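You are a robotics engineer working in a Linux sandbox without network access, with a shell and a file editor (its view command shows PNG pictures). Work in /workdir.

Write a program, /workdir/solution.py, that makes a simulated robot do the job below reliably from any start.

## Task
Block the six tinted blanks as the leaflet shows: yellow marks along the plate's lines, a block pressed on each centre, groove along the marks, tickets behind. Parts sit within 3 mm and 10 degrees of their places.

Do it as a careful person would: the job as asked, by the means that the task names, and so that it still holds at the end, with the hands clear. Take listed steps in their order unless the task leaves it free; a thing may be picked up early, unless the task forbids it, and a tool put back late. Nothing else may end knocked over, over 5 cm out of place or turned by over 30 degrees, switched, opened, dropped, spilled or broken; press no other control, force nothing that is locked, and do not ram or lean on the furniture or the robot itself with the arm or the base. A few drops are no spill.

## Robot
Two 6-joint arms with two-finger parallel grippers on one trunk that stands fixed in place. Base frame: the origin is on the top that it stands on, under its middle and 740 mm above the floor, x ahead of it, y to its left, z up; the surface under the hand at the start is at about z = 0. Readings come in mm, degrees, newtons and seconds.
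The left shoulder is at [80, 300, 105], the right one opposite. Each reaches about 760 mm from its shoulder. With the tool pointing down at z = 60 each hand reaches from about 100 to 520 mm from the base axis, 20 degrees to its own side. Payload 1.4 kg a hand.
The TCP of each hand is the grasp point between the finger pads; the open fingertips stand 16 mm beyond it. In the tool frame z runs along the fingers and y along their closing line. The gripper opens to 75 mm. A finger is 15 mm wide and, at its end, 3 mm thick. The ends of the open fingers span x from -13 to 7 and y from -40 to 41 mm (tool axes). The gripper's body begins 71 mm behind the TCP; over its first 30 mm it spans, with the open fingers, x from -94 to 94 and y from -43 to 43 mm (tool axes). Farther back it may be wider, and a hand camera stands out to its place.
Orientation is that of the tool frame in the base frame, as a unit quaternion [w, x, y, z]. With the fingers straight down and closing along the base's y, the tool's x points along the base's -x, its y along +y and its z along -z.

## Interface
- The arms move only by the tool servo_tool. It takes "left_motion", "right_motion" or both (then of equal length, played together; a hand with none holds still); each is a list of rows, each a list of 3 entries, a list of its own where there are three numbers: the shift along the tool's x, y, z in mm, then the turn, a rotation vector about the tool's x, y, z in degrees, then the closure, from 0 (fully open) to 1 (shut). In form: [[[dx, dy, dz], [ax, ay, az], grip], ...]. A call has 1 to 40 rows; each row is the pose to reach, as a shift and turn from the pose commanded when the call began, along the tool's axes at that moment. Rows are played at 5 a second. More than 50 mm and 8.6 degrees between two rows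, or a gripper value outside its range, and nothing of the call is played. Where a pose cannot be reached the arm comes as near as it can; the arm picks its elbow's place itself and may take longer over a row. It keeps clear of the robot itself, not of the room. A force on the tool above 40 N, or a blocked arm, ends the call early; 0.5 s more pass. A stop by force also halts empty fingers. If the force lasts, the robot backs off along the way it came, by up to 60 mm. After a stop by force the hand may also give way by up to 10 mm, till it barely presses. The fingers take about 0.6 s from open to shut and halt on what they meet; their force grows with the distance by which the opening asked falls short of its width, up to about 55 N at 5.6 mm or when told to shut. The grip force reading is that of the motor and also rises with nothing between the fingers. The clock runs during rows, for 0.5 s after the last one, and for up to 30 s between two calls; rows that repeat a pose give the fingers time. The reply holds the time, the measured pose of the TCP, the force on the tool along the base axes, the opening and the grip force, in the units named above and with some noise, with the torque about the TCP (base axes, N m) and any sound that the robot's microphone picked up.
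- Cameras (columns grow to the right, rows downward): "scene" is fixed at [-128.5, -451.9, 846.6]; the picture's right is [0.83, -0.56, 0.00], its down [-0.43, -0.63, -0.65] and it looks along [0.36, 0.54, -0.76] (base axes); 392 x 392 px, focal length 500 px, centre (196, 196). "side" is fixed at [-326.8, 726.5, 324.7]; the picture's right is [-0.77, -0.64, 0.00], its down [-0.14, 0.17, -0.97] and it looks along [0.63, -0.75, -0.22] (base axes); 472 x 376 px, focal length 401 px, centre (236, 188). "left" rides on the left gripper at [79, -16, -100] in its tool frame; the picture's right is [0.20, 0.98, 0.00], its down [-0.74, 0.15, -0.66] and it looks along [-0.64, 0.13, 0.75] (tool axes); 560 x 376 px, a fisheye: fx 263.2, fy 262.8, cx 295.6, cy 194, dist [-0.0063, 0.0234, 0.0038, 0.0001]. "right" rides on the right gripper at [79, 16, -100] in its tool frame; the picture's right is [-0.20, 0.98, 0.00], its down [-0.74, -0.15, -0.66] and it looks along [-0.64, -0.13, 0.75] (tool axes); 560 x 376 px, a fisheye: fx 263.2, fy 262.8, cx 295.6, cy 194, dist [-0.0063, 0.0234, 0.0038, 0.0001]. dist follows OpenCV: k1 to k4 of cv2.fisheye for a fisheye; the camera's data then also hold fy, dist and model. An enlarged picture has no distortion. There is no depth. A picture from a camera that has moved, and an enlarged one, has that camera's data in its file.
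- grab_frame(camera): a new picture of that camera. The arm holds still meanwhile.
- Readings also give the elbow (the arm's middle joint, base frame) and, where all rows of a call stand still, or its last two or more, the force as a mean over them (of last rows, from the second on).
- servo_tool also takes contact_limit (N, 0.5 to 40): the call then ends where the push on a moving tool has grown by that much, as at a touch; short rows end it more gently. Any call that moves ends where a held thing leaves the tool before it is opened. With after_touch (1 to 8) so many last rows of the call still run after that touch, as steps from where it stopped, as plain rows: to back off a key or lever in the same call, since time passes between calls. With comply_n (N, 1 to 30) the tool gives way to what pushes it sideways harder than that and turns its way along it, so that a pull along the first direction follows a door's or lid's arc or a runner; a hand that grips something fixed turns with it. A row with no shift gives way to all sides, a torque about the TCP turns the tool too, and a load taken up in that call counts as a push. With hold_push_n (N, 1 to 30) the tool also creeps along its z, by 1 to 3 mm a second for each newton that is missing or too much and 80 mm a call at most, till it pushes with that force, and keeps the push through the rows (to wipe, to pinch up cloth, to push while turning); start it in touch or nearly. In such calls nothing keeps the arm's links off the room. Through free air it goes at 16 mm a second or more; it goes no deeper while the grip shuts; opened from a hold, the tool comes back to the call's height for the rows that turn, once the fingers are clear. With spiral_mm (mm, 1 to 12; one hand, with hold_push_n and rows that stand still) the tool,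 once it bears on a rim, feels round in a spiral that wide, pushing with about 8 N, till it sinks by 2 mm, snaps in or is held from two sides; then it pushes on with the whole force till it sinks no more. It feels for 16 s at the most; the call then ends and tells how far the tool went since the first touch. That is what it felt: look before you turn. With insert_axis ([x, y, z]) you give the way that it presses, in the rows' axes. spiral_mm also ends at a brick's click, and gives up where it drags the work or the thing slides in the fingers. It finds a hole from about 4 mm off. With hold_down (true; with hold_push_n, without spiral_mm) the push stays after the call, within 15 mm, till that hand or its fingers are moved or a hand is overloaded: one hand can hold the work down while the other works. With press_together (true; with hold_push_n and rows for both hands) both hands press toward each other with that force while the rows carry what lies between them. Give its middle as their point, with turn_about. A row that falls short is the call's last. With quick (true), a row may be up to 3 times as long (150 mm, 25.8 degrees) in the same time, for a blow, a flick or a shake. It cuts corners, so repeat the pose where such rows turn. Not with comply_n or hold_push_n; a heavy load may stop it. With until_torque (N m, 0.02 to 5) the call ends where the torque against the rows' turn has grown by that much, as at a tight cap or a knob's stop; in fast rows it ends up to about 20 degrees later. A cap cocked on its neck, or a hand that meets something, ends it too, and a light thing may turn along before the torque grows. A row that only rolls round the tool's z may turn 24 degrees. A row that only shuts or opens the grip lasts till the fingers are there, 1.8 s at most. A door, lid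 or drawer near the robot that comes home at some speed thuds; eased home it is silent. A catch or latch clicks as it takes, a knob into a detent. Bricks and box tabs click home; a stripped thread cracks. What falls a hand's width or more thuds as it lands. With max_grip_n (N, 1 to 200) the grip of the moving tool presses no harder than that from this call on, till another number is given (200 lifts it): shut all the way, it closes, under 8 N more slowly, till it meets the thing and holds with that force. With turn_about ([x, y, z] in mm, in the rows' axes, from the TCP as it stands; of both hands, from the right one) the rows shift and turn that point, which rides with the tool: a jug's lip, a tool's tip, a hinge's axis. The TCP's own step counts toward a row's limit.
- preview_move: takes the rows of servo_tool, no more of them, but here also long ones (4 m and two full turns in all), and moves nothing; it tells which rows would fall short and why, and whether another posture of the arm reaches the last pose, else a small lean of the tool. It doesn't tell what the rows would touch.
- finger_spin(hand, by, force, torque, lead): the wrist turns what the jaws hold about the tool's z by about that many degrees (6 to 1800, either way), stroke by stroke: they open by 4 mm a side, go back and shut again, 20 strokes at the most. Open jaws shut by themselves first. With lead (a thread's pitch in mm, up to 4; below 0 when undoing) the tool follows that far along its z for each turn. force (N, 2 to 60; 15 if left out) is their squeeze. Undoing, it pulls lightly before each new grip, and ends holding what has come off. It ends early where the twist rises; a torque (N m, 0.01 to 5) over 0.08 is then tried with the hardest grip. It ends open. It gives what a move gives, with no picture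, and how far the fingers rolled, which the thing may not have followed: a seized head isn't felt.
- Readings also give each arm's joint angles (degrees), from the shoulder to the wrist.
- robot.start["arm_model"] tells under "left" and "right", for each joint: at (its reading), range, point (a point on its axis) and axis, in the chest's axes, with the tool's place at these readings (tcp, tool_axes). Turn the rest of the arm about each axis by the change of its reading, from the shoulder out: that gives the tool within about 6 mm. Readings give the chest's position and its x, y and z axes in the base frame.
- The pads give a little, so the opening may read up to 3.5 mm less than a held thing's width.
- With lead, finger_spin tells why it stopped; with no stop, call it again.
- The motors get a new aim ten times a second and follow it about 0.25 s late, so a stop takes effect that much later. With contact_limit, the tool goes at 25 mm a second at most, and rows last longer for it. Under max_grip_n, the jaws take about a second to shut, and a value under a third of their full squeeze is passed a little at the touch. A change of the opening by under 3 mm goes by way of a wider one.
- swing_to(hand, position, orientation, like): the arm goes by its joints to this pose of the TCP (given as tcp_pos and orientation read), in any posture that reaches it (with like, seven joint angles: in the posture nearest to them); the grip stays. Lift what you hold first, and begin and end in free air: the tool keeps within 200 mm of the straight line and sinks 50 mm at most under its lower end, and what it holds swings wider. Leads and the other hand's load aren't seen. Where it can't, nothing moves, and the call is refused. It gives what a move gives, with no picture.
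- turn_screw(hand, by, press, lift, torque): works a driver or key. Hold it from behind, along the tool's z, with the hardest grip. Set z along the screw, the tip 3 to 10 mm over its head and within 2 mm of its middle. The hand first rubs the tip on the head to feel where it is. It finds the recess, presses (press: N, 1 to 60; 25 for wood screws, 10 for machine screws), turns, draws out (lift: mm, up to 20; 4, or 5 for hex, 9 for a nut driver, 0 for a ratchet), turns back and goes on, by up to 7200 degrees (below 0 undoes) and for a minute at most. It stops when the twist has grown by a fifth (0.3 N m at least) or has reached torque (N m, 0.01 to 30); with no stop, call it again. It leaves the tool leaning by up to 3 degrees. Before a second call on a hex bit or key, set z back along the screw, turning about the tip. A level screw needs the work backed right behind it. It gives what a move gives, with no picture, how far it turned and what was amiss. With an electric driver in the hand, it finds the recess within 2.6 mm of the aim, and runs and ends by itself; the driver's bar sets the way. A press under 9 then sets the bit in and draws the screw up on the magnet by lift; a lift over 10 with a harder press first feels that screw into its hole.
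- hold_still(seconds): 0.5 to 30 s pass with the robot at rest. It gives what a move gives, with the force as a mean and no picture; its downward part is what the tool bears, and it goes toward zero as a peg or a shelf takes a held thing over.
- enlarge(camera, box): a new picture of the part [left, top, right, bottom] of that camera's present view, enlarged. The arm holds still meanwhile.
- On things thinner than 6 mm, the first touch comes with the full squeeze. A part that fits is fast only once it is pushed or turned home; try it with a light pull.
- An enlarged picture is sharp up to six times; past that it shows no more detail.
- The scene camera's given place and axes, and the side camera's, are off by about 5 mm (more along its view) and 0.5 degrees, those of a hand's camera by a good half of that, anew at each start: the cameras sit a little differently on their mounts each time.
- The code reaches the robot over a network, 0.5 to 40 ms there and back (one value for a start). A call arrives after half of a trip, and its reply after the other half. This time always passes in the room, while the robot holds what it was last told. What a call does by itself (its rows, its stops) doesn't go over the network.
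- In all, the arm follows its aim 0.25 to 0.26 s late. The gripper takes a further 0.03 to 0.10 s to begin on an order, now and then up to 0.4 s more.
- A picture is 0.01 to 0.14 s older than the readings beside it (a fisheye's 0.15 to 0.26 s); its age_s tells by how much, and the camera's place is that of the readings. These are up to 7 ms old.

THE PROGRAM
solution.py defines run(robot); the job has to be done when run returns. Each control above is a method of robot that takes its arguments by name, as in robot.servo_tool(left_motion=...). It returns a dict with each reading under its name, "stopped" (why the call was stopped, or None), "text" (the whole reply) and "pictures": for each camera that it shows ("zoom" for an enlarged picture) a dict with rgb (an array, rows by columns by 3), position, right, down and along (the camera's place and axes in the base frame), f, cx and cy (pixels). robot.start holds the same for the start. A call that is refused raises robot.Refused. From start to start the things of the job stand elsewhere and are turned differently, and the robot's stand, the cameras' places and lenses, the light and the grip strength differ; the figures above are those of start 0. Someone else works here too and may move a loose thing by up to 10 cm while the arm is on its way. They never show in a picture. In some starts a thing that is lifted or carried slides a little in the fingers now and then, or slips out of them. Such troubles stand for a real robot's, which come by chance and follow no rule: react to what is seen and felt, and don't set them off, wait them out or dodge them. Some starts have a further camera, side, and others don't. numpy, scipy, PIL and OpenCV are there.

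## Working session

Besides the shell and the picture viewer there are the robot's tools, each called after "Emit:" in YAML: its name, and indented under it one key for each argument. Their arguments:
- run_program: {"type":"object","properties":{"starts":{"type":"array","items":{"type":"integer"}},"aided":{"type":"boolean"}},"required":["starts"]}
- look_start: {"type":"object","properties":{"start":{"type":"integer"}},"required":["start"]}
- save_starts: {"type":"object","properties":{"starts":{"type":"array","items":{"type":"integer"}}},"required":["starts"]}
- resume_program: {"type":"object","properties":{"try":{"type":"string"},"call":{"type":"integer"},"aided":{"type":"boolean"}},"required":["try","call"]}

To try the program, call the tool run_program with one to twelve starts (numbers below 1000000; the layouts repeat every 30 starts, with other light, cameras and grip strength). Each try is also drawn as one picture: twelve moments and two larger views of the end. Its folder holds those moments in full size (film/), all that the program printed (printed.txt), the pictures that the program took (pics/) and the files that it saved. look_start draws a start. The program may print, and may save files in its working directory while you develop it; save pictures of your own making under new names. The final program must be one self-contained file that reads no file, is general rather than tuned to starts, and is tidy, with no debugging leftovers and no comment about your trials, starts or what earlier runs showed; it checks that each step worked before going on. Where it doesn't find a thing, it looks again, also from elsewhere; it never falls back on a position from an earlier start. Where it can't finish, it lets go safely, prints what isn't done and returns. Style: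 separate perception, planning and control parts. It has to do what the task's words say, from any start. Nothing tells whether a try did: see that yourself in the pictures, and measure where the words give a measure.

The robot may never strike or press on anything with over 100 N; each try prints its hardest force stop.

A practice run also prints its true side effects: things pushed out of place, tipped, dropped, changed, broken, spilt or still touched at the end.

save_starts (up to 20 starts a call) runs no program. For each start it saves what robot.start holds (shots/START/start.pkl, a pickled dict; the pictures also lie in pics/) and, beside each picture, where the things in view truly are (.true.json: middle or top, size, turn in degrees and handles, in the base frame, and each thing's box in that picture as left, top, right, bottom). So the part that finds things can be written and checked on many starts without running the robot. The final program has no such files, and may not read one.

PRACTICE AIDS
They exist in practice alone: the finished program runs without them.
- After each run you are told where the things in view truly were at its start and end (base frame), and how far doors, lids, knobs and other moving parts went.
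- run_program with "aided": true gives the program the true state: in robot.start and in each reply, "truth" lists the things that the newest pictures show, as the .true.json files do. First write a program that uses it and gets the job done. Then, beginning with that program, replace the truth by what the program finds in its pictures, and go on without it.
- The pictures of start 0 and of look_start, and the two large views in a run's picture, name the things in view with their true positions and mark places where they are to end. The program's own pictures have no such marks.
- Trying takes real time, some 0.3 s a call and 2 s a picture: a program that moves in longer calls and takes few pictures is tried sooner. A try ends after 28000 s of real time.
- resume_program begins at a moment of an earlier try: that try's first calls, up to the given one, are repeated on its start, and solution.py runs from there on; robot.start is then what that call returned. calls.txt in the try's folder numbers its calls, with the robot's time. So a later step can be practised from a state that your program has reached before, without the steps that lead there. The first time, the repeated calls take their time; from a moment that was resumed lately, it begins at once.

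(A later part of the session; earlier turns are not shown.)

```bash
cd /workdir && cat src/34_spot.py src/36_eyes.py src/40_plan.py
```

```text
def grid_about(centre, half, pitch):
    xs, ys = (middle + np.arange(-round(h / pitch), round(h / pitch) + 1) * pitch
              for middle, h in zip(centre, np.broadcast_to(half, 2)))
    return np.dstack(np.meshgrid(xs, ys, indexing="ij"))


def high_pass(image, seen, sigma):
    weight = seen.astype(np.float32)
    local = cv2.GaussianBlur(image * weight, (0, 0), sigma)
    return weight * (image - local / (cv2.GaussianBlur(weight, (0, 0), sigma) + 1e-3))


def shade(rgb):
    return np.log(rgb.mean(axis=-1) + 0.05)


def hue(rgb, high, low):
    """By how much the colour channels named high exceed those named low."""
    levels = np.log(rgb + 0.05)
    return levels[..., high].min(axis=-1) - levels[..., low].max(axis=-1)


def inside(x, y, xs, ys):
    return (x > xs[0]) & (x < xs[1]) & (y > ys[0]) & (y < ys[1])


def plate_sketch(x, y):
    """The plate from above, as layers of (height, what to measure, its usual range, drawing)."""
    slab = inside(x, y, *PLATE_OUTLINE) * 1.0
    ink = 0.4 * inside(x, y, (-81, -73), (-48, 48))
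    ink += (np.abs(np.abs(x) - 40) < 0.5) * (np.abs(wrap(y, 80)) > 20) * slab
    for row in (y, y + 80):
        ink += inside(x, row, (19, 33), (42.5, 45)) | inside(x, row, (18.5, 21), (33, 45))
        ink += 0.7 * inside(x, row, (-61, -47), (33, 46))
    return [(PLATE_TOP, shade, 0.15, slab - ink), (PLATE_TOP, lambda c: hue(c, [1], [0]), 0.05, -slab)]


def board_sketch(x, y):
    blanks = sum(np.hypot(x - seat, y) < BLANK_RADIUS for seat in BOARD_SEATS)
    return [(BOARD_SEAT_TOP + BLANK_RIM, shade, 0.6, -1.0 * blanks),
            (LINER_TOP, lambda c: hue(c, [0, 1], [2]), 0.15, inside(x, y, *LINER) * 1.0)]


SKETCHES = {"plate": plate_sketch, "left board": board_sketch,
            "right board": lambda x, y: board_sketch(x, -y)}


BENCH = (330.0, 200.0), (300.0, 600.0)        # middle and half size of the area searched
BESIDE = {"left board": (-30, 200), "right board": (-30, -200)}      # about where, from the plate
PITCH = 2.5


def match_sketch(view, name, grid):
    """For each point of the grid, how well a fixture's sketch matches there, and at which yaw."""
    border, sigma = 56, 5
    fine = grid_about((0, 0), border * PITCH, PITCH / 3)
    layers = []
    for z, measure, usual, _ in SKETCHES[name](fine[..., 0], fine[..., 1]):
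        rgb, seen = view.from_above(grid, z)
        layer = np.clip(high_pass(measure(rgb), seen, sigma) / usual, -1, 1)
        layers.append(np.pad(layer, border))
    yaws, matches = np.arange(-24, 25, 3), []
    for yaw in yaws:
        local = fine @ turn(Z, yaw)[:2, :2]
        match = 0
        for layer, (*_, drawing) in zip(layers, SKETCHES[name](local[..., 0], local[..., 1])):
            drawing = cv2.resize(drawing.astype(np.float32), (2 * border + 1,) * 2,
                                 interpolation=cv2.INTER_AREA)
            drawing -= cv2.GaussianBlur(drawing, (0, 0), sigma)
            match = match + cv2.matchTemplate(layer, drawing, cv2.TM_CCOEFF_NORMED) / len(layers)
        matches.append(match)
    return np.max(matches, axis=0), yaws[np.argmax(matches, axis=0)]


def spot_fixture(view, name, centre):
    """The best match of one fixture near a point: (match, (x, y, yaw))."""
    grid = grid_about(centre, 240, PITCH)
    match, yaw = match_sketch(view, name, grid)
    cell = np.unravel_index((match * (np.abs(grid - centre).max(axis=-1) < 120)).argmax(), match.shape)
    return float(match[cell]), (*grid[cell], yaw[cell])


def spot_fixtures(view):
    """The best match of the plate with a board on either side: {name: (x, y, yaw)}."""
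    grid = grid_about(*BENCH, PITCH)
    maps = {name: match_sketch(view, name, grid) for name in SKETCHES}
    window = np.array([300.0, 150.0])
    total = maps["plate"][0].copy()
    for name, offset in BESIDE.items():
        nearby = ndimage.maximum_filter(maps[name][0], (window / PITCH).astype(int))
        total += ndimage.shift(nearby, -np.divide(offset, PITCH), order=0)
    cells = {"plate": np.unravel_index(total.argmax(), total.shape)}
    for name, offset in BESIDE.items():
        near = (np.abs(grid - grid[cells["plate"]] - offset) <= window / 2).all(axis=-1)
        cells[name] = np.unravel_index((maps[name][0] * near).argmax(), total.shape)
    return {name: (*grid[cell], maps[name][1][cell]) for name, cell in cells.items()}


def spot_discs(view, centre, half, z, measure, radius):
    """The middles (x, y) of the patches of about that radius in which the measure is high."""
    pitch = radius / 8
    grid = grid_about(centre, half + 2 * radius, pitch)
    rgb, seen = view.from_above(grid, z)
    level, seen = np.clip(measure(rgb), 0, 1), seen.astype(np.float32)
    away = np.linalg.norm(grid_about((0, 0), 2 * radius, pitch), axis=-1) / radius

    def mean(mask):
        kernel = mask.astype(np.float32) / mask.sum()
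        return cv2.filter2D(level * seen, -1, kernel) / np.maximum(cv2.filter2D(seen, -1, kernel), 0.6)

    contrast = mean(away < 0.95) - mean((away > 1.2) & (away < 1.7))
    peaks = (contrast > 0.35) & (contrast == ndimage.maximum_filter(contrast, 15))
    return [point for point in grid[peaks] if np.abs(point - centre).max() < half]


def darkness(rgb):
    return (0.55 - rgb.mean(axis=-1)) / 0.2


def block_colour(colour):
    high, low = ([0], [1, 2]) if colour == "red" else ([2], [0, 1])
    return lambda rgb: (hue(rgb, high, low) - 0.15) / 0.25


def redness_of(colours):
    """How red a tint is, by the darker half of its colours, which is free of glare; or None."""
    if len(colours) < 10:
        return None
    return float(hue(np.median(colours[:len(colours) // 2], axis=0), [0], [1]))


def best_trace(view, model, guesses, spread, part=None):
    """The pose that traces best from several guesses, or None if none of them does."""
    traces = [view.trace(model, guess, spread, part) for guess in guesses]
    pose, share = max(traces, key=lambda trace: trace[1])
    return pose if share > model.enough else None


# How far a part may be from where it is thought to be, along and about its own axes.
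STANDING_SPREADS = {"blank": (3, 3, 0.6, 0.5, 0.5, 8), "block": (3, 3, 0.6, 3, 3, 8),
                    "ticket": (1.5, 1, 1.5, 2, 0.5, 1)}
HELD_SPREADS = {"blank": (1.5, 1.5, 1.5, 3, 3, 3), "block": (1.5, 1.5, 1.5, 3, 3, 3),
                "ticket": (1.8, 0.5, 1.5, 0.8, 3, 0.8)}
TICKET_STANDS = ([("left board", flat(x, HOLDER_Y, -90, BOARD_TOP)) for x in BOARD_HOLDERS]
                 + [("plate", flat(SLOT_X, y, -90, PLATE_TOP)) for y in COLUMNS.values()])


def between_pads(local, kind, contact):
    """A part's pose in the hand, once the pads have centred it and squared its sides."""
    if kind == "ticket":
        spin = Rotation.align_vectors([Y * np.sign(local[1, 1])], [local[:3, 1]])[0]
    else:
        spin = Rotation.align_vectors([local[:3, 2] * (1, 0, 1)], [local[:3, 2]])[0]
    squared = twist(np.r_[carry(local, contact * Z) * (1, 0, 1), 0, 0, 0])
    squared[:3, :3] = spin.as_matrix() @ local[:3, :3]
    return squared @ shift(z=-contact)


def near_face(view, pose):
    """The pose of a ticket's face toward the camera, or None where it is seen nearly edge-on."""
    toward = unit(carry(inverse(pose), view.eye) - 30 * Z)[1]
    return pose @ shift(y=np.sign(toward) * TICKET_THICKNESS / 2) if abs(toward) > 0.17 else None


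def trace_ticket(view, stand, part=None):
    """The upright pose and the redness of a ticket that leans in a slot; None where unknown.

    Where its face shows, its label has to be there, paler than its card.
    """
    pose = best_trace(view, TICKET, [stand @ turn(X, lean) for lean in (0, -3.5, 3.5)],
                      STANDING_SPREADS["ticket"], part)
    if pose is None:
        return None, None
    face = near_face(view, pose)
    if face is None:
        return stand, None
    card, label = (view.colours(carry(face, points), part) for points in (TICKET_TINT, TICKET_LABEL))
    if min(len(card), len(label)) < 10:
        return stand, None
    if shade(label[len(label) // 4]) - shade(card[3 * len(card) // 4]) < 0.2:
        return None, None
    rise = (inverse(stand) @ pose)[2, 3]
    return stand @ shift(z=rise * (abs(rise) > 3)), redness_of(card)


def trace_standing(view, kind, model, guesses, part=None):
    """The level pose and the redness of a part at about one of the guesses; None where unknown."""
    if kind == "ticket":
        return trace_ticket(view, guesses[0], part)
    pose = best_trace(view, model, guesses, STANDING_SPREADS[kind], part)
    if pose is None:
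        return None, None
    level = flat(*pose[:2, 3], yaw_of(pose), guesses[0][2, 3])
    return level, redness_of(view.colours(carry(level, BLANK_TINT), part)) if kind == "blank" else 0.0


def trace_held(view, part, hand):
    """The pose of a part between the fingers, in which it may have slid, or None."""
    local = between_pads(part.local, "ticket", TICKET_HEIGHT - 9) if part.kind == "ticket" else part.local
    for widening in (1, 3):
        pose = best_trace(view, part.model, [hand @ local], np.multiply(HELD_SPREADS[part.kind], widening), part)
        if pose is not None:
            return pose
    return None


class Eyes:
    """Takes the pictures and keeps the scene up to date with them."""

    def __init__(self, robot, scene):
        self.robot, self.scene = robot, scene

    def fixed_view(self, camera):
        picture = Picture(self.robot.grab_frame(camera=camera)["pictures"][camera])
        return View(picture, picture.pose, [])

    def grab(self, arm):
        picture = Picture(self.robot.grab_frame(camera=arm.side)["pictures"][arm.side])
        if not arm.calibrated and not arm.load and arm.opening > 60:
            self.calibrate(arm, picture)
        return picture

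    def zoom(self, view, arm, points):
        """A closer view of these points, taken from where the view was."""
        wide, pixels = view.picture, view.pixels(points)
        size = np.array([wide.width, wide.height])
        half = np.clip(np.ptp(pixels, axis=0).max() / 2 + 16, 45, size.min() / 2)
        middle = np.clip((pixels.min(axis=0) + pixels.max(axis=0)) / 2, half, size - half)
        box = np.r_[middle - half, middle + half].round().astype(int).tolist()
        close = Picture(self.robot.enlarge(camera=arm.side, box=box)["pictures"]["zoom"], wide.white)
        return View(close, view.pose @ inverse(wide.pose) @ close.pose, view.solids)

    def calibrate(self, arm, picture):
        """Finds how the camera sits on its hand, by the outline of the open fingers."""
        def mount(state):
            return shift(*state[:3]) @ arm.mount @ twist(np.r_[0, 0, 0, state[3:]])

        edges = finger_edges(arm.opening, arm.sign)
        close = self.zoom(View(picture, arm.mount, []), arm, edges.point).picture
        fit = Tracer(close, lambda state: edges.at(inverse(mount(state))), np.zeros(6),
                     np.diag(np.square([3.5] * 3 + [0.3] * 3))).fit()
        if fit.share > 0.7:
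            arm.mount, arm.calibrated = mount(fit.state), True

    def find_fixture(self, arm, name, centre):
        """Adds a fixture to the scene, if it can be made out near a point."""
        picture = self.grab(arm)
        match, place = spot_fixture(self.scene.view(arm, picture), name, centre)
        return match > 0.2 and self.scene.anchor(name, place, arm, picture)

    def look(self, arm):
        """A view by a hand's camera, with the hand's true pose brought up to date."""
        for _ in range(2):
            picture = self.grab(arm)
            if self.scene.align(arm, picture):
                return self.scene.view(arm, picture)
            self.scene.loosen(arm.side, np.full(6, 1.0))
        raise Setback(f"the {arm.side} camera cannot make out the plate or a board")

    def close_on(self, view, arm, parts):
        points = [carry(self.scene.pose(part), part.model.edges.point) for part in parts]
        return self.zoom(view, arm, np.concatenate(points))

    def follow(self, arm, *parts):
        """Looks, and measures anew these parts, held or standing. Each has to be near its place."""
        parts, view = [part for part in parts if part], self.look(arm)
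        close = self.close_on(view, arm, parts)
        for part in parts:
            if not self.measure(close, part):
                raise Setback(f"the {part} is not where it was", part)

    def measure(self, view, part):
        """Traces a known part anew. Tells whether it shows about where it was."""
        if part.support in self.scene.arms:
            pose = trace_held(view, part, self.scene.frame(part.support))
        else:
            pose, _ = trace_standing(view, part.kind, part.model, [self.scene.pose(part)], part)
        if pose is not None:
            self.scene.put(part, pose, part.support)
        return pose is not None

    def discover(self, view, arm, centre, half):
        """Adds to the scene the parts that stand within half of a point and are not yet known."""
        searches = [("blank", None, BLANK, darkness, BLANK_RADIUS, BLANK_RIM)]
        searches += [("block", colour, model, block_colour(colour), 11, 7) for colour, model in BLOCKS.items()]
        for kind, colour, model, measure, radius, height in searches:
            for spot in spot_discs(view, centre, half, 22, measure, radius):
                for point in self.footings(view, np.r_[spot, 22], height):
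                    if self.is_known(kind, point, 1.2 * radius):
                        break
                    guesses = [flat(*point[:2], yaw, point[2]) for yaw in range(0, 180, 20)]
                    if self.identify(view, arm, kind, colour, model, guesses):
                        break
        for name, local in TICKET_STANDS:
            if name in self.scene.fixtures:
                pose = self.scene.frame(name) @ local
                shows = view.sees(carry(pose, [(x, 0, 45) for x in (-25, 0, 25)]), only=self.scene.arms)
                if distance(pose, shift(*centre)) < half and shows.all() and near_face(view, pose) is not None:
                    if not self.is_known("ticket", pose[:3, 3], 15):
                        self.identify(view, arm, "ticket", None, TICKET, [pose])

    def footings(self, view, spot, height):
        """Where a part could stand that shows at a spot, this high over its underside."""
        levels = np.arange(31.0, -1, -0.5)
        shares = (levels + height - view.eye[2]) / (spot[2] - view.eye[2])
        points = view.eye[:2] + shares[:, None] * (spot - view.eye)[:2]
        floors = self.scene.floors(points)
        return np.c_[points, floors][(floors >= levels) & (floors < levels + 0.5)]

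    def is_known(self, kind, point, within):
        return any(distance(self.scene.pose(part), shift(*point)) < within
                   for part in self.scene.parts if part.kind == kind)

    def identify(self, view, arm, kind, colour, model, guesses):
        """Looks closely at a place, and adds the part if it is there."""
        close = self.zoom(view, arm, carry(guesses[0], model.edges.point))
        pose, redness = trace_standing(close, kind, model, guesses)
        if redness is None:
            return False
        part = Part(kind, colour, model, "plate", pose, redness)
        self.scene.put(part, pose)
        self.scene.add_part(part)
        view.solids += [(part, solid.at(pose)) for solid in model.solids]
        return True


# ======================================================================================
# Planning
# ======================================================================================

JOINT_ROOM = 3.0          # degrees to keep from the joints' ends


def upright(point, heading, lean):
    """A hand at a point, fingers down, then leaning by so much toward a heading."""
    return shift(*point) @ turn(Z, heading) @ turn(Y, -lean) @ DOWN


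def raised(arm, pose, height):
    """The posture over a pose at a height, leaning outward as far as the reach demands."""
    x, y, _ = pose[:3, 3]
    sideways = turn(Z, arm.kinematics.azimuth((x, y)))[:3, 1]
    options = [shift(x, y, height) @ turn(sideways, -lean) @ shift(*-pose[:3, 3]) @ pose
               for lean in range(0, 46, 2)]
    postures, room = arm.solve(options)
    return postures[np.argmax(np.minimum(room, JOINT_ROOM - 1))]


def route(arm, goal):
    """Postures from where the arm is to a pose, by way of a height that clears the bench."""
    start, load = arm.pose, arm.load
    safe = 135.0 if load and load.kind == "ticket" else 100.0
    if distance(start, goal) < 12 and np.linalg.norm(untwist(inverse(start) @ goal)[3:]) < 10:
        safe = max(start[2, 3], goal[2, 3])

    def column(pose):
        heights = np.linspace(pose[2, 3], max(safe, pose[2, 3]), 2 + int(max(0, safe - pose[2, 3]) / 20))
        return [raised(arm, pose, height) for height in heights]

    up, down = column(start)[1:], column(goal)[::-1]
    across = np.linspace(up[-1], down[0], 2 + int(np.abs(down[0] - up[-1]).max() / 12))[1:-1]
    poses = arm.kinematics.forward(across + arm.scene.offsets(arm.side))
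    across = [posture if pose[2, 3] > safe - 3 else raised(arm, pose, safe)
              for posture, pose in zip(across, poses)]
    return up + across + down


def viewpoint(arm, point, away, swing=0.0):
    """A pose from which the camera sees a point clear of the fingers, or None."""
    heading = arm.kinematics.azimuth(point) + swing
    sight = arm.mount[:3, 3] + away * unit([-0.45, 0.12 * arm.sign, 1])
    poses = [upright(point, heading, lean) @ shift(*-sight) for lean in range(0, 41, 4)]
    room = arm.solve(poses)[1]
    return next((pose for pose, free in zip(poses, room) if free > JOINT_ROOM and pose[2, 3] > 95), None)


def parking(arm, work_y):
    """A drawn-in pose clear of the other hand's work, and no farther out, where a wall may be."""
    base = arm.kinematics.base
    outward = np.clip(arm.sign * (work_y - base[1]) + 300, 0, 160)
    heading = arm.sign * np.degrees(np.arcsin(outward / 190))
    return upright(carry(flat(*base[:2], heading), (190, 0, 150)), heading, 0)


@dataclass
class Handling:
    """How a kind of part is held. Heights are over the part's underside."""

    width: float             # between the pads
    opening: float           # of the fingers, to go round it
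    squeeze: float           # newtons
    contact: float           # height of the middle of the pads' touch
    tips: float              # height of the fingertips
    slack: float             # by how much the grasp may be off, sideways or in height
    bend: float              # of the elbow, below which it gets hard to set the part down exactly
    headings: tuple          # of the hand about the part, each with its cost
    offsets: tuple = (0,)    # along the part's x


HANDLING = {
    "blank": Handling(55.0, 67.0, 30.0, 2.7, -6.0, 2.8, 65, tuple(
        (quarter + skew, abs(skew) / 8) for quarter in range(0, 360, 90) for skew in (0, -8, 8))),
    "block": Handling(15.0, 28.0, 55.0, 10.0, 5.3, 2.2, 80, tuple((heading, 0) for heading in range(0, 360, 15))),
    "ticket": Handling(1.1, 14.0, 30.0, 41.0, 32.0, 2.5, 75, ((0, 0), (180, 0)), (0, -10, 10, -20, 20)),
}
HOVER = 25.0


@dataclass
class Plan:
    cost: float
    arm: object
    grip: np.ndarray         # the hand in the part's frame
    flip: np.ndarray         # the part in its place's frame


@lru_cache(maxsize=None)
def grips(kind):
    """The ways to hold a kind of part: the hand's poses in the part's frame, and their costs."""
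    how, poses, costs = HANDLING[kind], [], []
    for (heading, cost), offset, lean in itertools.product(how.headings, how.offsets, range(-15, 36, 5)):
        across = lean / 15 if kind == "block" else -1.0
        sine, cosine = np.sin(np.radians(lean)), np.cos(np.radians(lean))
        corner = max((7 - across) * sine, (-5 - across) * sine)
        along = FINGER_END - (how.contact - how.tips - corner) / cosine
        poses.append(upright((offset, 0, how.contact), heading, lean) @ shift(-across, 0, -along))
        costs.append(cost + abs(offset) / 10 + (lean / (14 if lean > 0 else 7)) ** 2)
    return np.array(poses), np.array(costs)


def reach_costs(arm, poses, bend=45):
    """What it costs an arm to work at each pose and to hover over it; infinite out of reach."""
    postures, room = arm.solve(poses)
    room = np.minimum(room, arm.solve(shift(z=HOVER) @ poses)[1])
    stretch = np.maximum(0, bend - postures[:, Kinematics.ELBOW]) / 15
    return np.where(room > JOINT_ROOM, np.maximum(0, 8 - room) / 4 + stretch ** 2, np.inf)


def crowding_cost(pose, opening, obstacles):
    """What it costs to have a hand at a pose among the obstacles; infinite if they touch."""
    gap = np.inf
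    for solid in hand_solids(opening) + [CAMERA_BRACKET]:
        solid = solid.at(pose)
        low, high = solid.wire.min(axis=0) - 10, solid.wire.max(axis=0) + 10
        for other in obstacles:
            if (other.wire.max(axis=0) > low).all() and (other.wire.min(axis=0) < high).all():
                gap = min(gap, solid.gap(other))
    return np.maximum(0, 8 - gap) ** 2 / 8 if gap > 1.5 else np.inf


def plan_transfer(scene, part, goal, arms, ignore=()):
    """The cheapest way to take a part from where it is to a goal, or None."""
    source, how = scene.pose(part), HANDLING[part.kind]
    poses, costs = grips(part.kind)
    flips = [np.eye(4)] if part.kind == "ticket" else [np.eye(4), turn(Z, 180)]
    options = []
    for arm in arms:
        picking = costs + reach_costs(arm, source @ poses) + (0 if arm.side == "left" else 1)
        usable = np.isfinite(picking)
        for flip in flips if usable.any() else ():
            total = picking[usable] + reach_costs(arm, goal @ flip @ poses[usable], how.bend)
            options += [Plan(cost, arm, grip, flip) for cost, grip in zip(total, poses[usable])]
    obstacles, best = scene.obstacles(but=(part, *ignore)), None
    for plan in sorted(options, key=lambda plan: plan.cost):
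        if plan.cost >= (best.cost if best else np.inf):
            break
        for pose in (source, goal @ plan.flip):
            plan.cost += crowding_cost(pose @ plan.grip, how.opening, obstacles)
        if plan.cost < (best.cost if best else np.inf):
            best = plan
    return best
```

```bash
cd /workdir && cat src/50_control.py src/60_handle.py
```

```text
# ======================================================================================
# Control
# ======================================================================================

def reported_pose(reply, side):
    pose = shift(*reply[f"{side}_tcp_pos"])
    pose[:3, :3] = Rotation.from_quat(np.roll(reply[f"{side}_orientation"], -1)).as_matrix()
    return pose


class Arm:
    """One arm. Poses are true ones: the scene's joint offsets turn them into readings.

    The joints are springs with friction, so each is aimed a little past where it is to stop.
    By how much is learnt on the way, as a sag plus the friction against the motion.
    """

    FRICTION = (0.23, 0.7, 0.55, 0.62, 0.42, 0.4)                  # degrees, to begin with
    STIFFNESS = np.array([1.4, 1.4, 1.4, 0.25, 0.18, 0.18])        # N m per degree
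    FULL_OPENING = 75.0

    def __init__(self, robot, side, scene):
        self.robot, self.side, self.scene = robot, side, scene
        self.sign = 1 if side == "left" else -1
        self.kinematics = Kinematics(robot.start, side)
        self.mount = (inverse(reported_pose(robot.start, side))
                      @ Picture(robot.start["pictures"][side]).pose)
        self.calibrated, self.closure, self.slipped = False, 0.0, False
        self.sag, self.friction = np.zeros(6), np.array(self.FRICTION)
        self.note(robot.start)
        self.aimed = self.joints
        scene.arms[side] = self

    @property
    def pose(self):
        return self.scene.frame(self.side)

    @property
    def load(self):
        return next((part for part in self.scene.parts if part.support == self.side), None)

    def note(self, reply):
        """Takes in a reply's readings."""
        angles = np.array(reply[f"{self.side}_joint angles"])[Kinematics.JOINTS]
        self.joints = self.kinematics.solve(reported_pose(reply, self.side), seed=angles)[0][0]
        self.opening = reply[f"{self.side}_grip_width"]
        self.force = np.array(reply.get(f"{self.side}_mean force", reply[f"{self.side}_contact_force"]))

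    def solve(self, poses):
        return self.kinematics.solve(poses, self.scene.offsets(self.side))

    def rates(self, joints, point):
        return self.kinematics.rates(joints + self.scene.offsets(self.side), point)

    def aim(self, aims, **options):
        """Plays one row for each aim of the joints."""
        for first in range(0, len(aims), 22):
            batch, before = np.array(aims[first:first + 22]), self.joints
            to_tool = inverse(self.kinematics.forward(self.aimed))
            steps = [untwist(to_tool @ pose) for pose in self.kinematics.forward(batch)]
            rows = [[step[:3].tolist(), step[3:].tolist(), self.closure] for step in steps]
            try:
                reply = self.robot.servo_tool(**{f"{self.side}_motion": rows}, **options)
            except self.robot.Refused as refusal:
                self.aimed = self.joints
                raise Setback(f"a move of the {self.side} arm was refused: {refusal}") from None
            self.note(reply)
            moved = np.abs(self.joints - before).max()
            self.scene.loosen(self.side, np.full(6, min(0.15, moved) + min(0.7, 0.015 * moved)))
            trouble = reply["stopped"] or next((key for key in reply if "out of reach" in key), None)
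            self.aimed = self.joints if trouble else batch[-1]
            if trouble:
                self.slipped |= "left the tool" in trouble
                raise Setback(f"the {self.side} arm stopped: {trouble}")

    def follow(self, postures, pace=1.0, free=True):
        """Moves the joints through the postures. A move in free air teaches how they lag."""
        forward = self.kinematics.forward
        aims, here, run = [], self.joints, np.zeros(6)
        for posture in postures:
            change = (posture - here) * (np.abs(posture - here) > 0.12)
            run = np.where(run * change < 0, change, run + change)
            step = untwist(inverse(forward(here)) @ forward(posture))
            turned = max(np.linalg.norm(step[3:]), np.abs(posture - here).max())
            count = 1 + int(max(np.linalg.norm(step[:3]) / 32, turned / 6) / pace)
            aims += list(np.linspace(here, posture, count + 1)[1:] + self.sag + np.sign(run) * self.friction)
            here = posture
        self.aim(aims + [aims[-1]])
        if free:
            short = np.clip(here - self.joints, -1.5, 1.5) * (np.abs(run) > 1.2)
            self.sag += 0.3 * short
            self.friction = np.clip(self.friction + 0.08 * short * np.sign(run), 0.1, 1.5)

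    def move(self, pose, **manner):
        """Goes straight to a pose nearby."""
        here = self.pose
        step = untwist(inverse(here) @ pose)
        shares = np.linspace(0, 1, 2 + int(np.linalg.norm(step[:3]) / 25))[1:]
        self.follow(self.solve([here @ twist(share * step) for share in shares])[0], **manner)

    def travel(self, pose):
        """Goes up, across over everything on the bench, and down to a pose."""
        self.follow(route(self, pose))

    def trim(self, pose, point):
        """The turns of shoulder and wrist that take a point of the hand where it is at a pose.

        They also bring the hand's heading there. Base and elbow stay: their steps are coarse.
        """
        used, turns = [Kinematics.SHOULDER, *Kinematics.WRIST], np.zeros(6)
        for _ in range(3):
            here = self.kinematics.forward(self.joints + turns + self.scene.offsets(self.side))
            spin = Rotation.from_matrix(pose[:3, :3] @ here[:3, :3].T).as_rotvec()
            error = np.r_[carry(pose, point) - carry(here, point), spin[2]]
            rates = self.rates(self.joints + turns, carry(here, point))[np.ix_(used, [0, 1, 2, 5])]
            turns[used] += np.degrees(np.linalg.solve(rates.T, error))
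        return turns

    def misaim(self, pose, point):
        """By about how many mm each wrist joint keeps a point of the hand from a pose."""
        return self.trim(pose, point) * (0, 0, 0, 4.3, 3.0, 0.6)

    def poise(self, pose, point, height):
        """Goes to the posture from which the shoulder alone lowers a point of the hand to a pose."""
        postures, room = self.solve(pose)
        if room[0] < 0.5:
            raise Setback(f"the {self.side} hand cannot reach the pose that it needs")
        lever = self.rates(postures[0], carry(pose, point))[Kinematics.SHOULDER, 2]
        postures[0, Kinematics.SHOULDER] += np.degrees(height / lever)
        self.follow(postures, pace=0.4)

    def nudge(self, pose, point, within, height=None):
        """Taps the wrist joints until the shoulder alone can take a point of the hand to a pose.

        A joint jumps when it breaks free, so it gets short taps that grow until it moves.
        With a height, the point is kept about that far over the pose meanwhile.
        """
        rest, extra, last = self.joints + self.sag, np.zeros(6), np.zeros(6)
        for _ in range(8):
            if height and (carry(self.pose, point) - carry(pose, point))[2] < 0.6 * height:
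                self.level(shift(z=height) @ pose, point)
                rest = self.joints + self.sag
            turns = np.clip(self.trim(pose, point), -0.55, 0.55) * (np.abs(self.misaim(pose, point)) > within)
            if not turns.any():
                return
            extra *= turns * last > 0
            before, last = self.joints, turns
            rest[Kinematics.WRIST] = (before + self.sag)[Kinematics.WRIST]
            self.aim([rest, rest + 2 * turns + np.sign(turns) * (self.friction + 0.15 + extra), rest + turns])
            extra += 0.2 * (np.abs(self.joints - before) < 0.4 * np.abs(turns))

    def swing(self, pose, point):
        """Raises or lowers a point of the hand to its height at a pose, by the shoulder alone."""
        turns = self.trim(pose, point) * np.eye(6)[Kinematics.SHOULDER]
        self.follow([self.joints + turns], pace=0.12, free=False)

    def level(self, pose, point):
        """Swings, a little farther each time, until a point of the hand is at its height at a pose."""
        beyond = 0.0
        for _ in range(4):
            short = (carry(pose, point) - carry(self.pose, point))[2]
            if abs(short) < 1.3:
                return
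            beyond = beyond + 1.5 * np.sign(short) if beyond * short > 0 else 0.5 * np.sign(short)
            self.swing(shift(z=beyond) @ pose, point)

    def push(self, force, point, seconds=0.4):
        """Winds up the joints so that a point of the hand presses straight down. Zero eases off."""
        torques = -force * self.rates(self.joints, carry(self.pose, point))[:, 2] / 1000
        aims = np.linspace(self.aimed, self.joints + self.sag + torques / self.STIFFNESS, 5)[1:]
        self.aim([*aims] + [aims[-1]] * round(5 * seconds))

    def set_opening(self, opening):
        """The fingers take this opening during the next move."""
        self.closure = float(np.clip(1 - opening / self.FULL_OPENING, 0, 1))

    def grip(self, opening, **options):
        self.set_opening(opening)
        self.slipped = False
        self.aim([self.joints + self.sag] * 3, **options)


class Handler:
    """Picks up and sets down parts, steering each step by the hand's camera.

    A goal is a function that gives a part's pose to be, as the estimate now has it.
    """

    PRESS = 24.0             # newtons on a block

    def __init__(self, scene, eyes):
        self.scene, self.eyes = scene, eyes

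    def pick(self, part, plan):
        arm, how = plan.arm, HANDLING[part.kind]
        point = carry(inverse(plan.grip), (0, 0, how.contact))

        def grasp(height=0.0):
            return shift(z=height) @ self.scene.pose(part) @ plan.grip

        arm.set_opening(how.opening)
        arm.travel(grasp(HOVER))
        self.eyes.follow(arm, part)
        if distance(arm.pose, grasp()) > 2.5:
            arm.move(grasp(HOVER - 4), pace=0.5)
        arm.move(grasp(1), pace=0.4, free=False)
        for _ in range(4):
            self.eyes.follow(arm, part)
            miss = carry(arm.pose, point) - carry(grasp(), point)
            if max(np.linalg.norm(miss[:2]), abs(miss[2])) < how.slack:
                break
            arm.nudge(grasp(), point, 0.9)
            arm.level(grasp(), point)
        if np.linalg.norm(miss) > 5:
            raise Setback(f"the fingers do not get round the {part}")
        arm.grip(0, max_grip_n=how.squeeze)
        if not self.holds(arm, part):
            raise Setback(f"the fingers missed the {part}")
        self.scene.put(part, self.scene.pose(part), arm.side)
        part.local = between_pads(part.local, part.kind, how.contact)
        arm.move(shift(z=HOVER) @ arm.pose, pace=0.4)
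        self.eyes.follow(arm, part)

    @staticmethod
    def holds(arm, part):
        return not arm.slipped and -4.5 < arm.opening - HANDLING[part.kind].width < 1.5

    @staticmethod
    def hand_for(arm, pose, lead=(0, 0, 0)):
        """The hand's pose with its load at a pose, and where in the hand the load's lead lies."""
        return pose @ inverse(arm.load.local), carry(arm.load.local, lead)

    def miss(self, part, pose, lead=(0, 0, 0)):
        """How far a part's lead is from where it would be with the part at a pose."""
        return carry(self.scene.pose(part), lead) - carry(pose, lead)

    def place(self, arm, goal, base=None):
        """Sets the held part at its goal. A block has a base, the blank that it goes on."""
        part = arm.load
        arm.travel(self.hand_for(arm, shift(z=HOVER + 5) @ goal())[0])
        self.eyes.follow(arm, part, base)
        if base:
            self.stick(arm, goal, base)
        else:
            self.insert(arm, goal)
        self.release(arm, goal())
        self.eyes.follow(arm, part, base)

    def steer(self, arm, goal, lead, within, looks, base=None):
        """Brings the held part's lead over a goal, so that the shoulder alone can lower it there.

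        Tells whether that came right within so many looks.
        """
        part, height = arm.load, 13.0 if base else 10.0
        for look in range(looks):
            target = self.hand_for(arm, goal(), lead)
            if look == 0 or np.abs(arm.misaim(*target)).max() > 6:
                arm.poise(*target, height)
            else:
                arm.nudge(*target, 0.7 * within, height)
            self.eyes.follow(arm, part, base)
            if np.abs(arm.misaim(*self.hand_for(arm, goal(), lead))).max() < within * (1 + look / 6):
                return True
        return False

    def stick(self, arm, goal, base):
        """Presses a block onto its blank. The pad takes at the first touch, so it aims well."""
        part = arm.load
        if not any(self.steer(arm, goal, (0, 0, 0), 0.55, 7, base) for _ in range(3)):
            raise Setback(f"the {part} could not be steered over its blank")
        try:
            arm.swing(*self.hand_for(arm, shift(z=-3) @ goal()))
            self.press(arm, part)
        except Setback:
            self.release(arm, goal())        # lifting it now would lift the blank as well
            raise

    def press(self, arm, part):
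        force = self.PRESS
        for _ in range(4):
            arm.push(force, part.local[:3, 3], seconds=2)
            felt = arm.force[2]
            if felt > self.PRESS - 4:
                break
            force += min(5, self.PRESS - felt)
        arm.push(0, part.local[:3, 3])
        if felt < self.PRESS / 2:
            raise Setback(f"the {part} met nothing to be pressed on")

    def insert(self, arm, goal):
        """Lowers a blank between its pins, or a ticket into its slot with one corner first.

        Where it comes down on a rim, it is lifted and tried again, a little to one side.
        """
        part = arm.load
        if part.kind == "ticket":
            near = np.sign(part.local[0, 0])
            lead, tilt, depth, within = near * TICKET_HALF * X, near * 3.0, SLOT_TOP - PLATE_TOP, 0.5
        else:
            lead, tilt, depth, within = np.zeros(3), 0.0, PIN_TOP - PLATE_SEAT_TOP - 2, 0.7
        for aside in 2 * [(0, 0), (0, 0), (0, 0.6), (0, -0.6), (0.7, 0), (-0.7, 0)]:
            entry = shift(*aside, depth) @ shift(*lead) @ turn(Y, tilt) @ shift(*-lead)
            self.steer(arm, lambda: goal() @ entry, lead, within, 4)
            arm.swing(*self.hand_for(arm, shift(z=-6.5) @ goal() @ entry, lead))
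            self.eyes.follow(arm, part)
            miss = self.miss(part, goal() @ entry, lead)
            if miss[2] < -1.5 and np.linalg.norm(miss[:2]) < 4 and self.sink(arm, goal):
                return
        raise Setback(f"the {part} does not go into its place")

    def sink(self, arm, goal):
        """Lets a part that has entered its place go all the way down. Tells whether it did."""
        for beyond in (1, 3, 6):
            if self.miss(arm.load, goal())[2] < 1.5:
                break
            arm.move(self.hand_for(arm, shift(z=-beyond) @ goal())[0], pace=0.15, free=False)
            self.eyes.follow(arm, arm.load)
        miss = self.miss(arm.load, goal())
        return miss[2] < 2.7 and np.linalg.norm(miss[:2]) < 4

    def release(self, arm, pose):
        """Opens the fingers and rises, leaving the held part at about a pose."""
        part = arm.load
        self.scene.put(part, pose)
        if part.kind == "block":
            arm.grip(HANDLING["block"].width + 2.5)        # it settles on the dome between the pads
        self.withdraw(arm, part)

    @staticmethod
    def withdraw(arm, part):
        arm.grip(HANDLING[part.kind].opening)
        arm.move(shift(z=HOVER) @ arm.pose, pace=0.5)

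    def put_back(self, arm, origin):
        """Returns the held part to where it came from: by sight if it can, else by the readings."""
        try:
            self.place(arm, origin)
        except Setback:
            if arm.load:
                hand = self.hand_for(arm, origin())[0]
                arm.travel(shift(z=HOVER) @ hand)
                arm.move(hand, pace=0.2, free=False)
                self.release(arm, origin())
```

```bash
cd /workdir && cat src/70_job.py; cat devlog.py; cat devwrap.py
```

```text
# ======================================================================================
# The job
# ======================================================================================

@dataclass(eq=False)
class Place:
    """Where a part is to end, in the plate's frame. A block's place lies on a blank's."""

    name: str
    kind: str
    colour: str
    local: np.ndarray
    base: object = None
    tries: int = 0


def leaflet_steps():
    """The places, in the leaflet's order: blanks, red blocks, blue blocks, tickets."""
    blanks, blocks = [], []
    for (colour, x), row in zip(ROWS.items(), ("front", "back")):
        seats = [Place(f"the {row} {tint} blank", "blank", tint, flat(x, y, 90, PLATE_SEAT_TOP))
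                 for tint, y in COLUMNS.items()]
        blanks += seats
        blocks.append([Place(f"the block on {seat.name}", "block", colour, shift(z=BLANK_TOP) @ seat.local, seat)
                       for seat in seats])
    tickets = [Place(f"the {tint} ticket", "ticket", tint, flat(SLOT_X, y, -90, PLATE_TOP))
               for tint, y in COLUMNS.items()]
    return [blanks, *blocks, tickets]


class Job:
    TRIES, ROUNDS = 5, 3     # for each place, and for the whole job
    AROUND = [(0, 0), (90, 0), (-80, 0), (0, 120), (0, -120)]
    SWEEP = list(itertools.product((250, 430), range(-300, 501, 200)))

    def __init__(self, robot):
        self.scene = Scene()
        self.left, self.right = self.arms = [Arm(robot, side, self.scene) for side in ("left", "right")]
        self.eyes = Eyes(robot, self.scene)
        self.handler = Handler(self.scene, self.eyes)
        self.steps = leaflet_steps()
        self.active, self.rough = None, {}

    # ---- looking round

    def middle(self, name):
        """The middle (x, y) of a fixture, as well as it is known."""
        frame = self.scene.frame(name) if name in self.scene.fixtures else flat(*self.rough[name])
        return carry(frame, FIXTURES[name].middle)[:2]

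    def engage(self, arm):
        """Parks the other arm before this one goes to work."""
        if arm is not self.active:
            if arm is self.left:
                self.right.travel(parking(self.right, self.middle("right board")[1] - 45))
            else:
                self.left.travel(parking(self.left, self.middle("plate")[1] + 80))
            self.active = arm

    def overlook(self, point, away, swing=0, first=None):
        """Brings a hand's camera over a point and gives its arm, or None if neither gets there."""
        for arm in sorted(self.arms, key=lambda arm: arm is not (first or self.active)):
            pose = viewpoint(arm, np.r_[point[:2], PLATE_TOP], away, swing)
            if pose is not None:
                self.engage(arm)
                arm.travel(pose)
                return arm
        return None

    def find_fixtures(self):
        """Spots the plate and the boards from afar, then makes sure of each from close by."""
        self.rough = spot_fixtures(self.eyes.fixed_view("scene"))
        for name, first in (("plate", self.left), ("left board", self.left), ("right board", self.right)):
            middles = [self.middle(name)]
            if name != "plate":
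                middles.append(carry(self.scene.frame("plate"), (*BESIDE[name], 0))[:2])
            for point in [middle + offset for offset in self.AROUND for middle in middles] + self.SWEEP:
                arm = self.overlook(point, 330, first=first)
                if arm and self.eyes.find_fixture(arm, name, point):
                    break
            else:
                raise Setback(f"the {name} cannot be found")
            if name != "plate":
                self.eyes.discover(self.eyes.look(arm), arm, self.middle(name), 170)

    def take_stock(self, *hints):
        """Looks from one place after another, first near the hints, until every part is known."""
        middles = [self.middle(name) for name in self.scene.fixtures]
        views = [(centre + offset, swing) for group in (hints, middles)
                 for offset, swing in zip(self.AROUND, (0, 0, 0, 30, -30)) for centre in group]
        for point, swing in views:
            if not self.scene.missing():
                return
            arm = self.overlook(point, 260, swing)
            if arm:
                self.eyes.discover(self.eyes.look(arm), arm, point, 170)

    def inspect(self):
        """Looks over the plate once more, and forgets the parts that do not show where they were."""
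        for y in COLUMNS.values():
            point = carry(self.scene.frame("plate"), (30, y, 0))
            arm = next(filter(None, (self.overlook(point, away) for away in (200, 260, 330))), None)
            if arm:
                view = self.eyes.look(arm)
                for part in [part for part in self.scene.parts
                             if part.support == "plate" and abs(part.local[1, 3] - y) < 40]:
                    if not self.eyes.measure(self.eyes.close_on(view, arm, [part]), part):
                        self.scene.parts.remove(part)
        self.take_stock(self.middle("plate"))

    # ---- what is where

    def occupants(self, place):
        """The parts that stand on a place, well or badly."""
        pose, room = self.scene.frame("plate") @ place.local, 2 * BLANK_RADIUS if place.kind == "blank" else 30
        return [part for part in self.scene.all_of(place.kind)
                if part.support not in self.scene.arms and distance(self.scene.pose(part), pose) < room]

    def holder(self, place):
        """The part that fills a place as the leaflet asks, or None."""
        for part in self.occupants(place):
            if part.colour == place.colour and (not place.base or self.holder(place.base)):
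                miss = inverse(self.goal(place)) @ self.scene.pose(part)
                period = 360 if part.kind == "ticket" else 180
                if np.linalg.norm(miss[:3, 3]) < 2.9 and abs(wrap(yaw_of(miss), period)) < 8:
                    return part
        return None

    def goal(self, place):
        if place.base:
            return self.scene.pose(self.occupants(place.base)[0]) @ shift(z=BLANK_TOP)
        return self.scene.frame("plate") @ place.local

    def is_stuck(self, part):
        """Whether a block and a blank, one of them this part, are glued together."""
        partner = {"blank": "block", "block": "blank"}.get(part.kind)
        return any(distance(self.scene.pose(part), self.scene.pose(other)) < BLANK_RADIUS
                   for other in self.scene.all_of(partner))

    def undone(self):
        return [place for step in self.steps for place in step if not self.holder(place)]

    # ---- doing it

    def next_move(self, step):
        """The part, place and plan to go on with in a step, or None."""
        def plan(part, place):
            if part.colour != place.colour or any(other is not part for other in self.occupants(place)):
                return None
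            return plan_transfer(self.scene, part, self.goal(place), self.arms,
                                 self.occupants(place.base) if place.base else [])

        holders = [self.holder(place) for place in step]
        places = [place for place, holder in zip(step, holders) if not holder and place.tries < self.TRIES
                  and (not place.base or self.holder(place.base))]
        parts = [part for part in self.scene.all_of(step[0].kind) if part not in holders and not self.is_stuck(part)]
        plans = [[plan(part, place) for place in places] for part in parts]
        costs = np.array([[plan.cost ** 2 if plan else 1e6 for plan in row] for row in plans])
        moves = [(parts[i], places[j], plans[i][j])
                 for i, j in zip(*linear_sum_assignment(costs.reshape(len(parts), len(places)))) if plans[i][j]]
        return min(moves, key=lambda move: move[2].cost + 5 * (move[2].arm is not self.active), default=None)

    def transfer(self, part, place, plan):
        """Takes a part to its place. After a setback it frees the hand and finds the part anew."""
        arm, support, local = plan.arm, part.support, part.local

        def origin():
            return self.scene.frame(support) @ local

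        place.tries += 1
        self.engage(arm)
        try:
            self.handler.pick(part, plan)
            self.handler.place(arm, lambda: self.goal(place) @ plan.flip, place.base and self.holder(place.base))
        except Setback as setback:
            print(f"Trying again for {place.name}: {setback}")
            doubtful = {part, setback.part or part}
            hints = [self.scene.pose(other)[:2, 3] for other in doubtful]
            if arm.load and self.handler.holds(arm, part):
                self.handler.put_back(arm, origin)
                hints.append(origin()[:2, 3])
            else:
                self.handler.withdraw(arm, part)
            self.scene.parts = [other for other in self.scene.parts if other not in doubtful]
            self.take_stock(*hints)

    def work(self):
        for _ in range(self.ROUNDS):
            try:
                self.find_fixtures()
                self.take_stock()
                while move := next(filter(None, map(self.next_move, self.steps)), None):
                    self.transfer(*move)
                self.inspect()
                if not any(map(self.next_move, self.steps)):
                    return
            except Setback as setback:
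                print(f"Starting over: {setback}")
                self.let_go()

    def let_go(self):
        """Lowers whatever is still held onto what lies under it, and leaves it there."""
        arm = self.active
        if arm and arm.load:
            part, pose = arm.load, self.scene.pose(arm.load)
            drop = max(0.0, pose[2, 3] - self.scene.floors(pose[None, :2, 3])[0])
            self.scene.parts.remove(part)
            with suppress(Setback):
                arm.move(shift(z=-drop) @ arm.pose, pace=0.2, free=False)
            with suppress(Setback):
                self.handler.withdraw(arm, part)

    def finish(self):
        if self.active:
            with suppress(Setback):
                self.active.travel(parking(self.active, -1000 * self.active.sign))
        for place in self.undone():
            print(f"Not done: {place.name}")


def run(robot):
    job = Job(robot)
    job.work()
    job.finish()


# ---- development log
_LOG=[]
def _tilt(p): return np.degrees(np.arccos(np.clip(p[2,2],-1,1)))
def _f(v,n=1): return '['+' '.join(f'{x:.{n}f}' for x in np.ravel(v))+']'
def _log(*a): _LOG.append(' '.join(map(str,a)))
def _wrap(cls,name,after=None,before=None):
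    f=getattr(cls,name)
    def g(self,*a,**k):
        if before: before(self,*a,**k)
        try: r=f(self,*a,**k)
        except Setback as e:
            if not getattr(e,'seen',0): _log(f'!! setback #{_ncall()}',e); e.seen=1
            raise
        if after: after(self,r,*a,**k)
        return r
    setattr(cls,name,g)
_G={'goal':None,'fit':None,'al':'','grip':None}
def _ncall():
    r=_G['robot']; return len(r.calls) if 'calls' in r.__dict__ else r.i
_wrap(Eyes,'__init__',lambda s,r,robot,sc:_G.update(robot=robot))
_wrap(Tracer,'polish',lambda s,r,*a:_G.update(fit=r))
_wrap(View,'trace',lambda s,r,*a:_G.update(share=r[1],best=max(_G.get('best',0),r[1])))
_wrap(Scene,'align',lambda s,r,arm,p,*a:_G.update(al=f"al {_G['fit'].share:.2f}") or (r or _log(f'  #{_ncall()} align failed',_G['al'])))
_wrap(Scene,'anchor',lambda s,r,n,pl,*a:_log('anchor',f'#{_ncall()}',n,r,_G['al'],_f(pl,0),_f(s.state[s.SLOTS[n]])))
def _meas(s,r,v,part):
    P=s.scene.pose(part);t=f"   #{_ncall()} {_G['al']} {part.kind} {_G['best']:.2f}"+(f" d{_f(_G['fit'].state)}" if np.abs(_G['fit'].state[:3]).max()>1.5 or not r else "")
    try:
        if part.support in s.scene.arms and _G['goal']:
            a=s.scene.arms[part.support];t+=f" miss{_f(untwist(inverse(_G['goal']())@P))} F{_f(a.force,0)}"
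        elif part.support in s.scene.arms: t+=f" w{s.scene.arms[part.support].opening} held{_f(carry(part.local,(0,0,HANDLING[part.kind].contact)))}"
        elif _G['grip'] is not None:
            a=_G['arm'];t+=f" hand{_f(np.r_[(a.pose-P@_G['grip'])[:3,3],untwist(inverse(P@_G['grip'])@a.pose)[3:]])}"
        elif part is not _G.get('part') and _G['goal']:
            if r and np.abs(_G['fit'].state[:3]).max()<1.5 and _G['share']>.7: return
        elif _G['goal']: t+=f" AT{_f(untwist(inverse(_G['goal']())@P)[[0,1,5]])}"
    except Exception as e: t+=repr(e)
    _log(t)
_wrap(Eyes,'measure',_meas,lambda *a:_G.update(best=0))
_wrap(Eyes,'identify',lambda s,r,v,a,k,c,m,g:_log('  id',f'#{_ncall()}',k,_f(g[0][:3,3],0),f"{s.scene.parts[-1].colour} {s.scene.parts[-1].redness:.2f}" if r else 'NO',f"{_G['best']:.2f}"),lambda *a:_G.update(best=0))
_wrap(Eyes,'calibrate',lambda s,r,a,p:_log('cal',a.side,a.calibrated,_f(_G['fit'].state),f"{_G['fit'].share:.2f}"))
_wrap(Handler,'pick',lambda s,r,p,pl:_G.update(grip=None),lambda s,p,pl:(_G.update(goal=None,grip=pl.grip,arm=pl.arm,part=p),_log(f"PICK #{_ncall()}",p,pl.arm.side,f"lean {180-_tilt(pl.grip):.0f} cost {pl.cost:.1f}",_f(s.scene.pose(p)[:3,3],0),'sag',_f(pl.arm.sag),'fr',_f(pl.arm.friction))))
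_wrap(Arm,'poise',lambda s,r,*a:_log('    poise',_f(s.joints,0)))
_wrap(Handler,'place',lambda s,r,*a:_G.update(goal=None),lambda s,a,g,*b:_G.update(goal=g,grip=None))
_wrap(Arm,'aim')
_wrap(Eyes,'follow')
_wrap(Arm,'push',lambda s,r,f,*a,**k:f and _log(f'  #{_ncall()} push',round(f),_f(s.force)))
def _nb(s,p,pt,w,*h): _G['nb']=(_ncall(),s.misaim(p,pt))
_wrap(Arm,'nudge',lambda s,r,p,pt,w,*h:_log(f"    nudge {_ncall()-_G['nb'][0]}x",_f(_G['nb'][1][3:]),'->',_f(s.misaim(p,pt)[3:])),_nb)
_wrap(Handler,'put_back',None,lambda s,a,o:_log(f'PUT BACK #{_ncall()}'))
_wrap(Job,'inspect',None,lambda s:(_G.update(goal=None,grip=None),_log(f'INSPECT #{_ncall()}')))
_wrap(Job,'take_stock',None,lambda s,*h:(_G.update(goal=None,grip=None),s.scene.missing() and _log(f'STOCK #{_ncall()}',s.scene.missing(),_f(h,0))))
_wrap(Job,'finish',lambda s,r:_log('END',f'#{_ncall()}',[p.name for p in s.undone()],*[f"\n  {p} {p.support} {_f(np.r_[p.local[:3,3],yaw_of(p.local)])}" for p in s.scene.parts]))
for _n in ('pick','place','steer','insert','press'): _wrap(Handler,_n)
_wrap(Eyes,'look')


# ---- development wrapper
import pickle as _pk, traceback as _tb, time as _tm
def _pack(r):
    if not isinstance(r,dict): return r
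    r=dict(r)
    if r.get('pictures'): r['pictures']={k:{**p,'rgb':None} for k,p in r['pictures'].items()}
    return r
class _Rec:
    def __init__(s, robot):
        s._r=robot; s.start=robot.start; s.Refused=robot.Refused; s.calls=[]; s.notes=[]
    def __getattr__(s, name):
        f=getattr(s._r,name)
        def g(**kw):
            try: r=f(**kw)
            except s.Refused as e:
                s.calls.append((name,kw,('refused',str(e)))); raise
            s.calls.append((name,kw,_pack(r))); return r
        return g
_run=run
def run(robot):
    np.set_printoptions(precision=2,suppress=True,linewidth=200)
    rec=_Rec(robot)
    try: _run(rec)
    except Exception: print(_tb.format_exc()[-1200:])
    open("log.txt","w").write("\n".join(_LOG)+"\n")
    _pk.dump((_pack(robot.start),rec.calls),open('rec.pkl','wb'))
```

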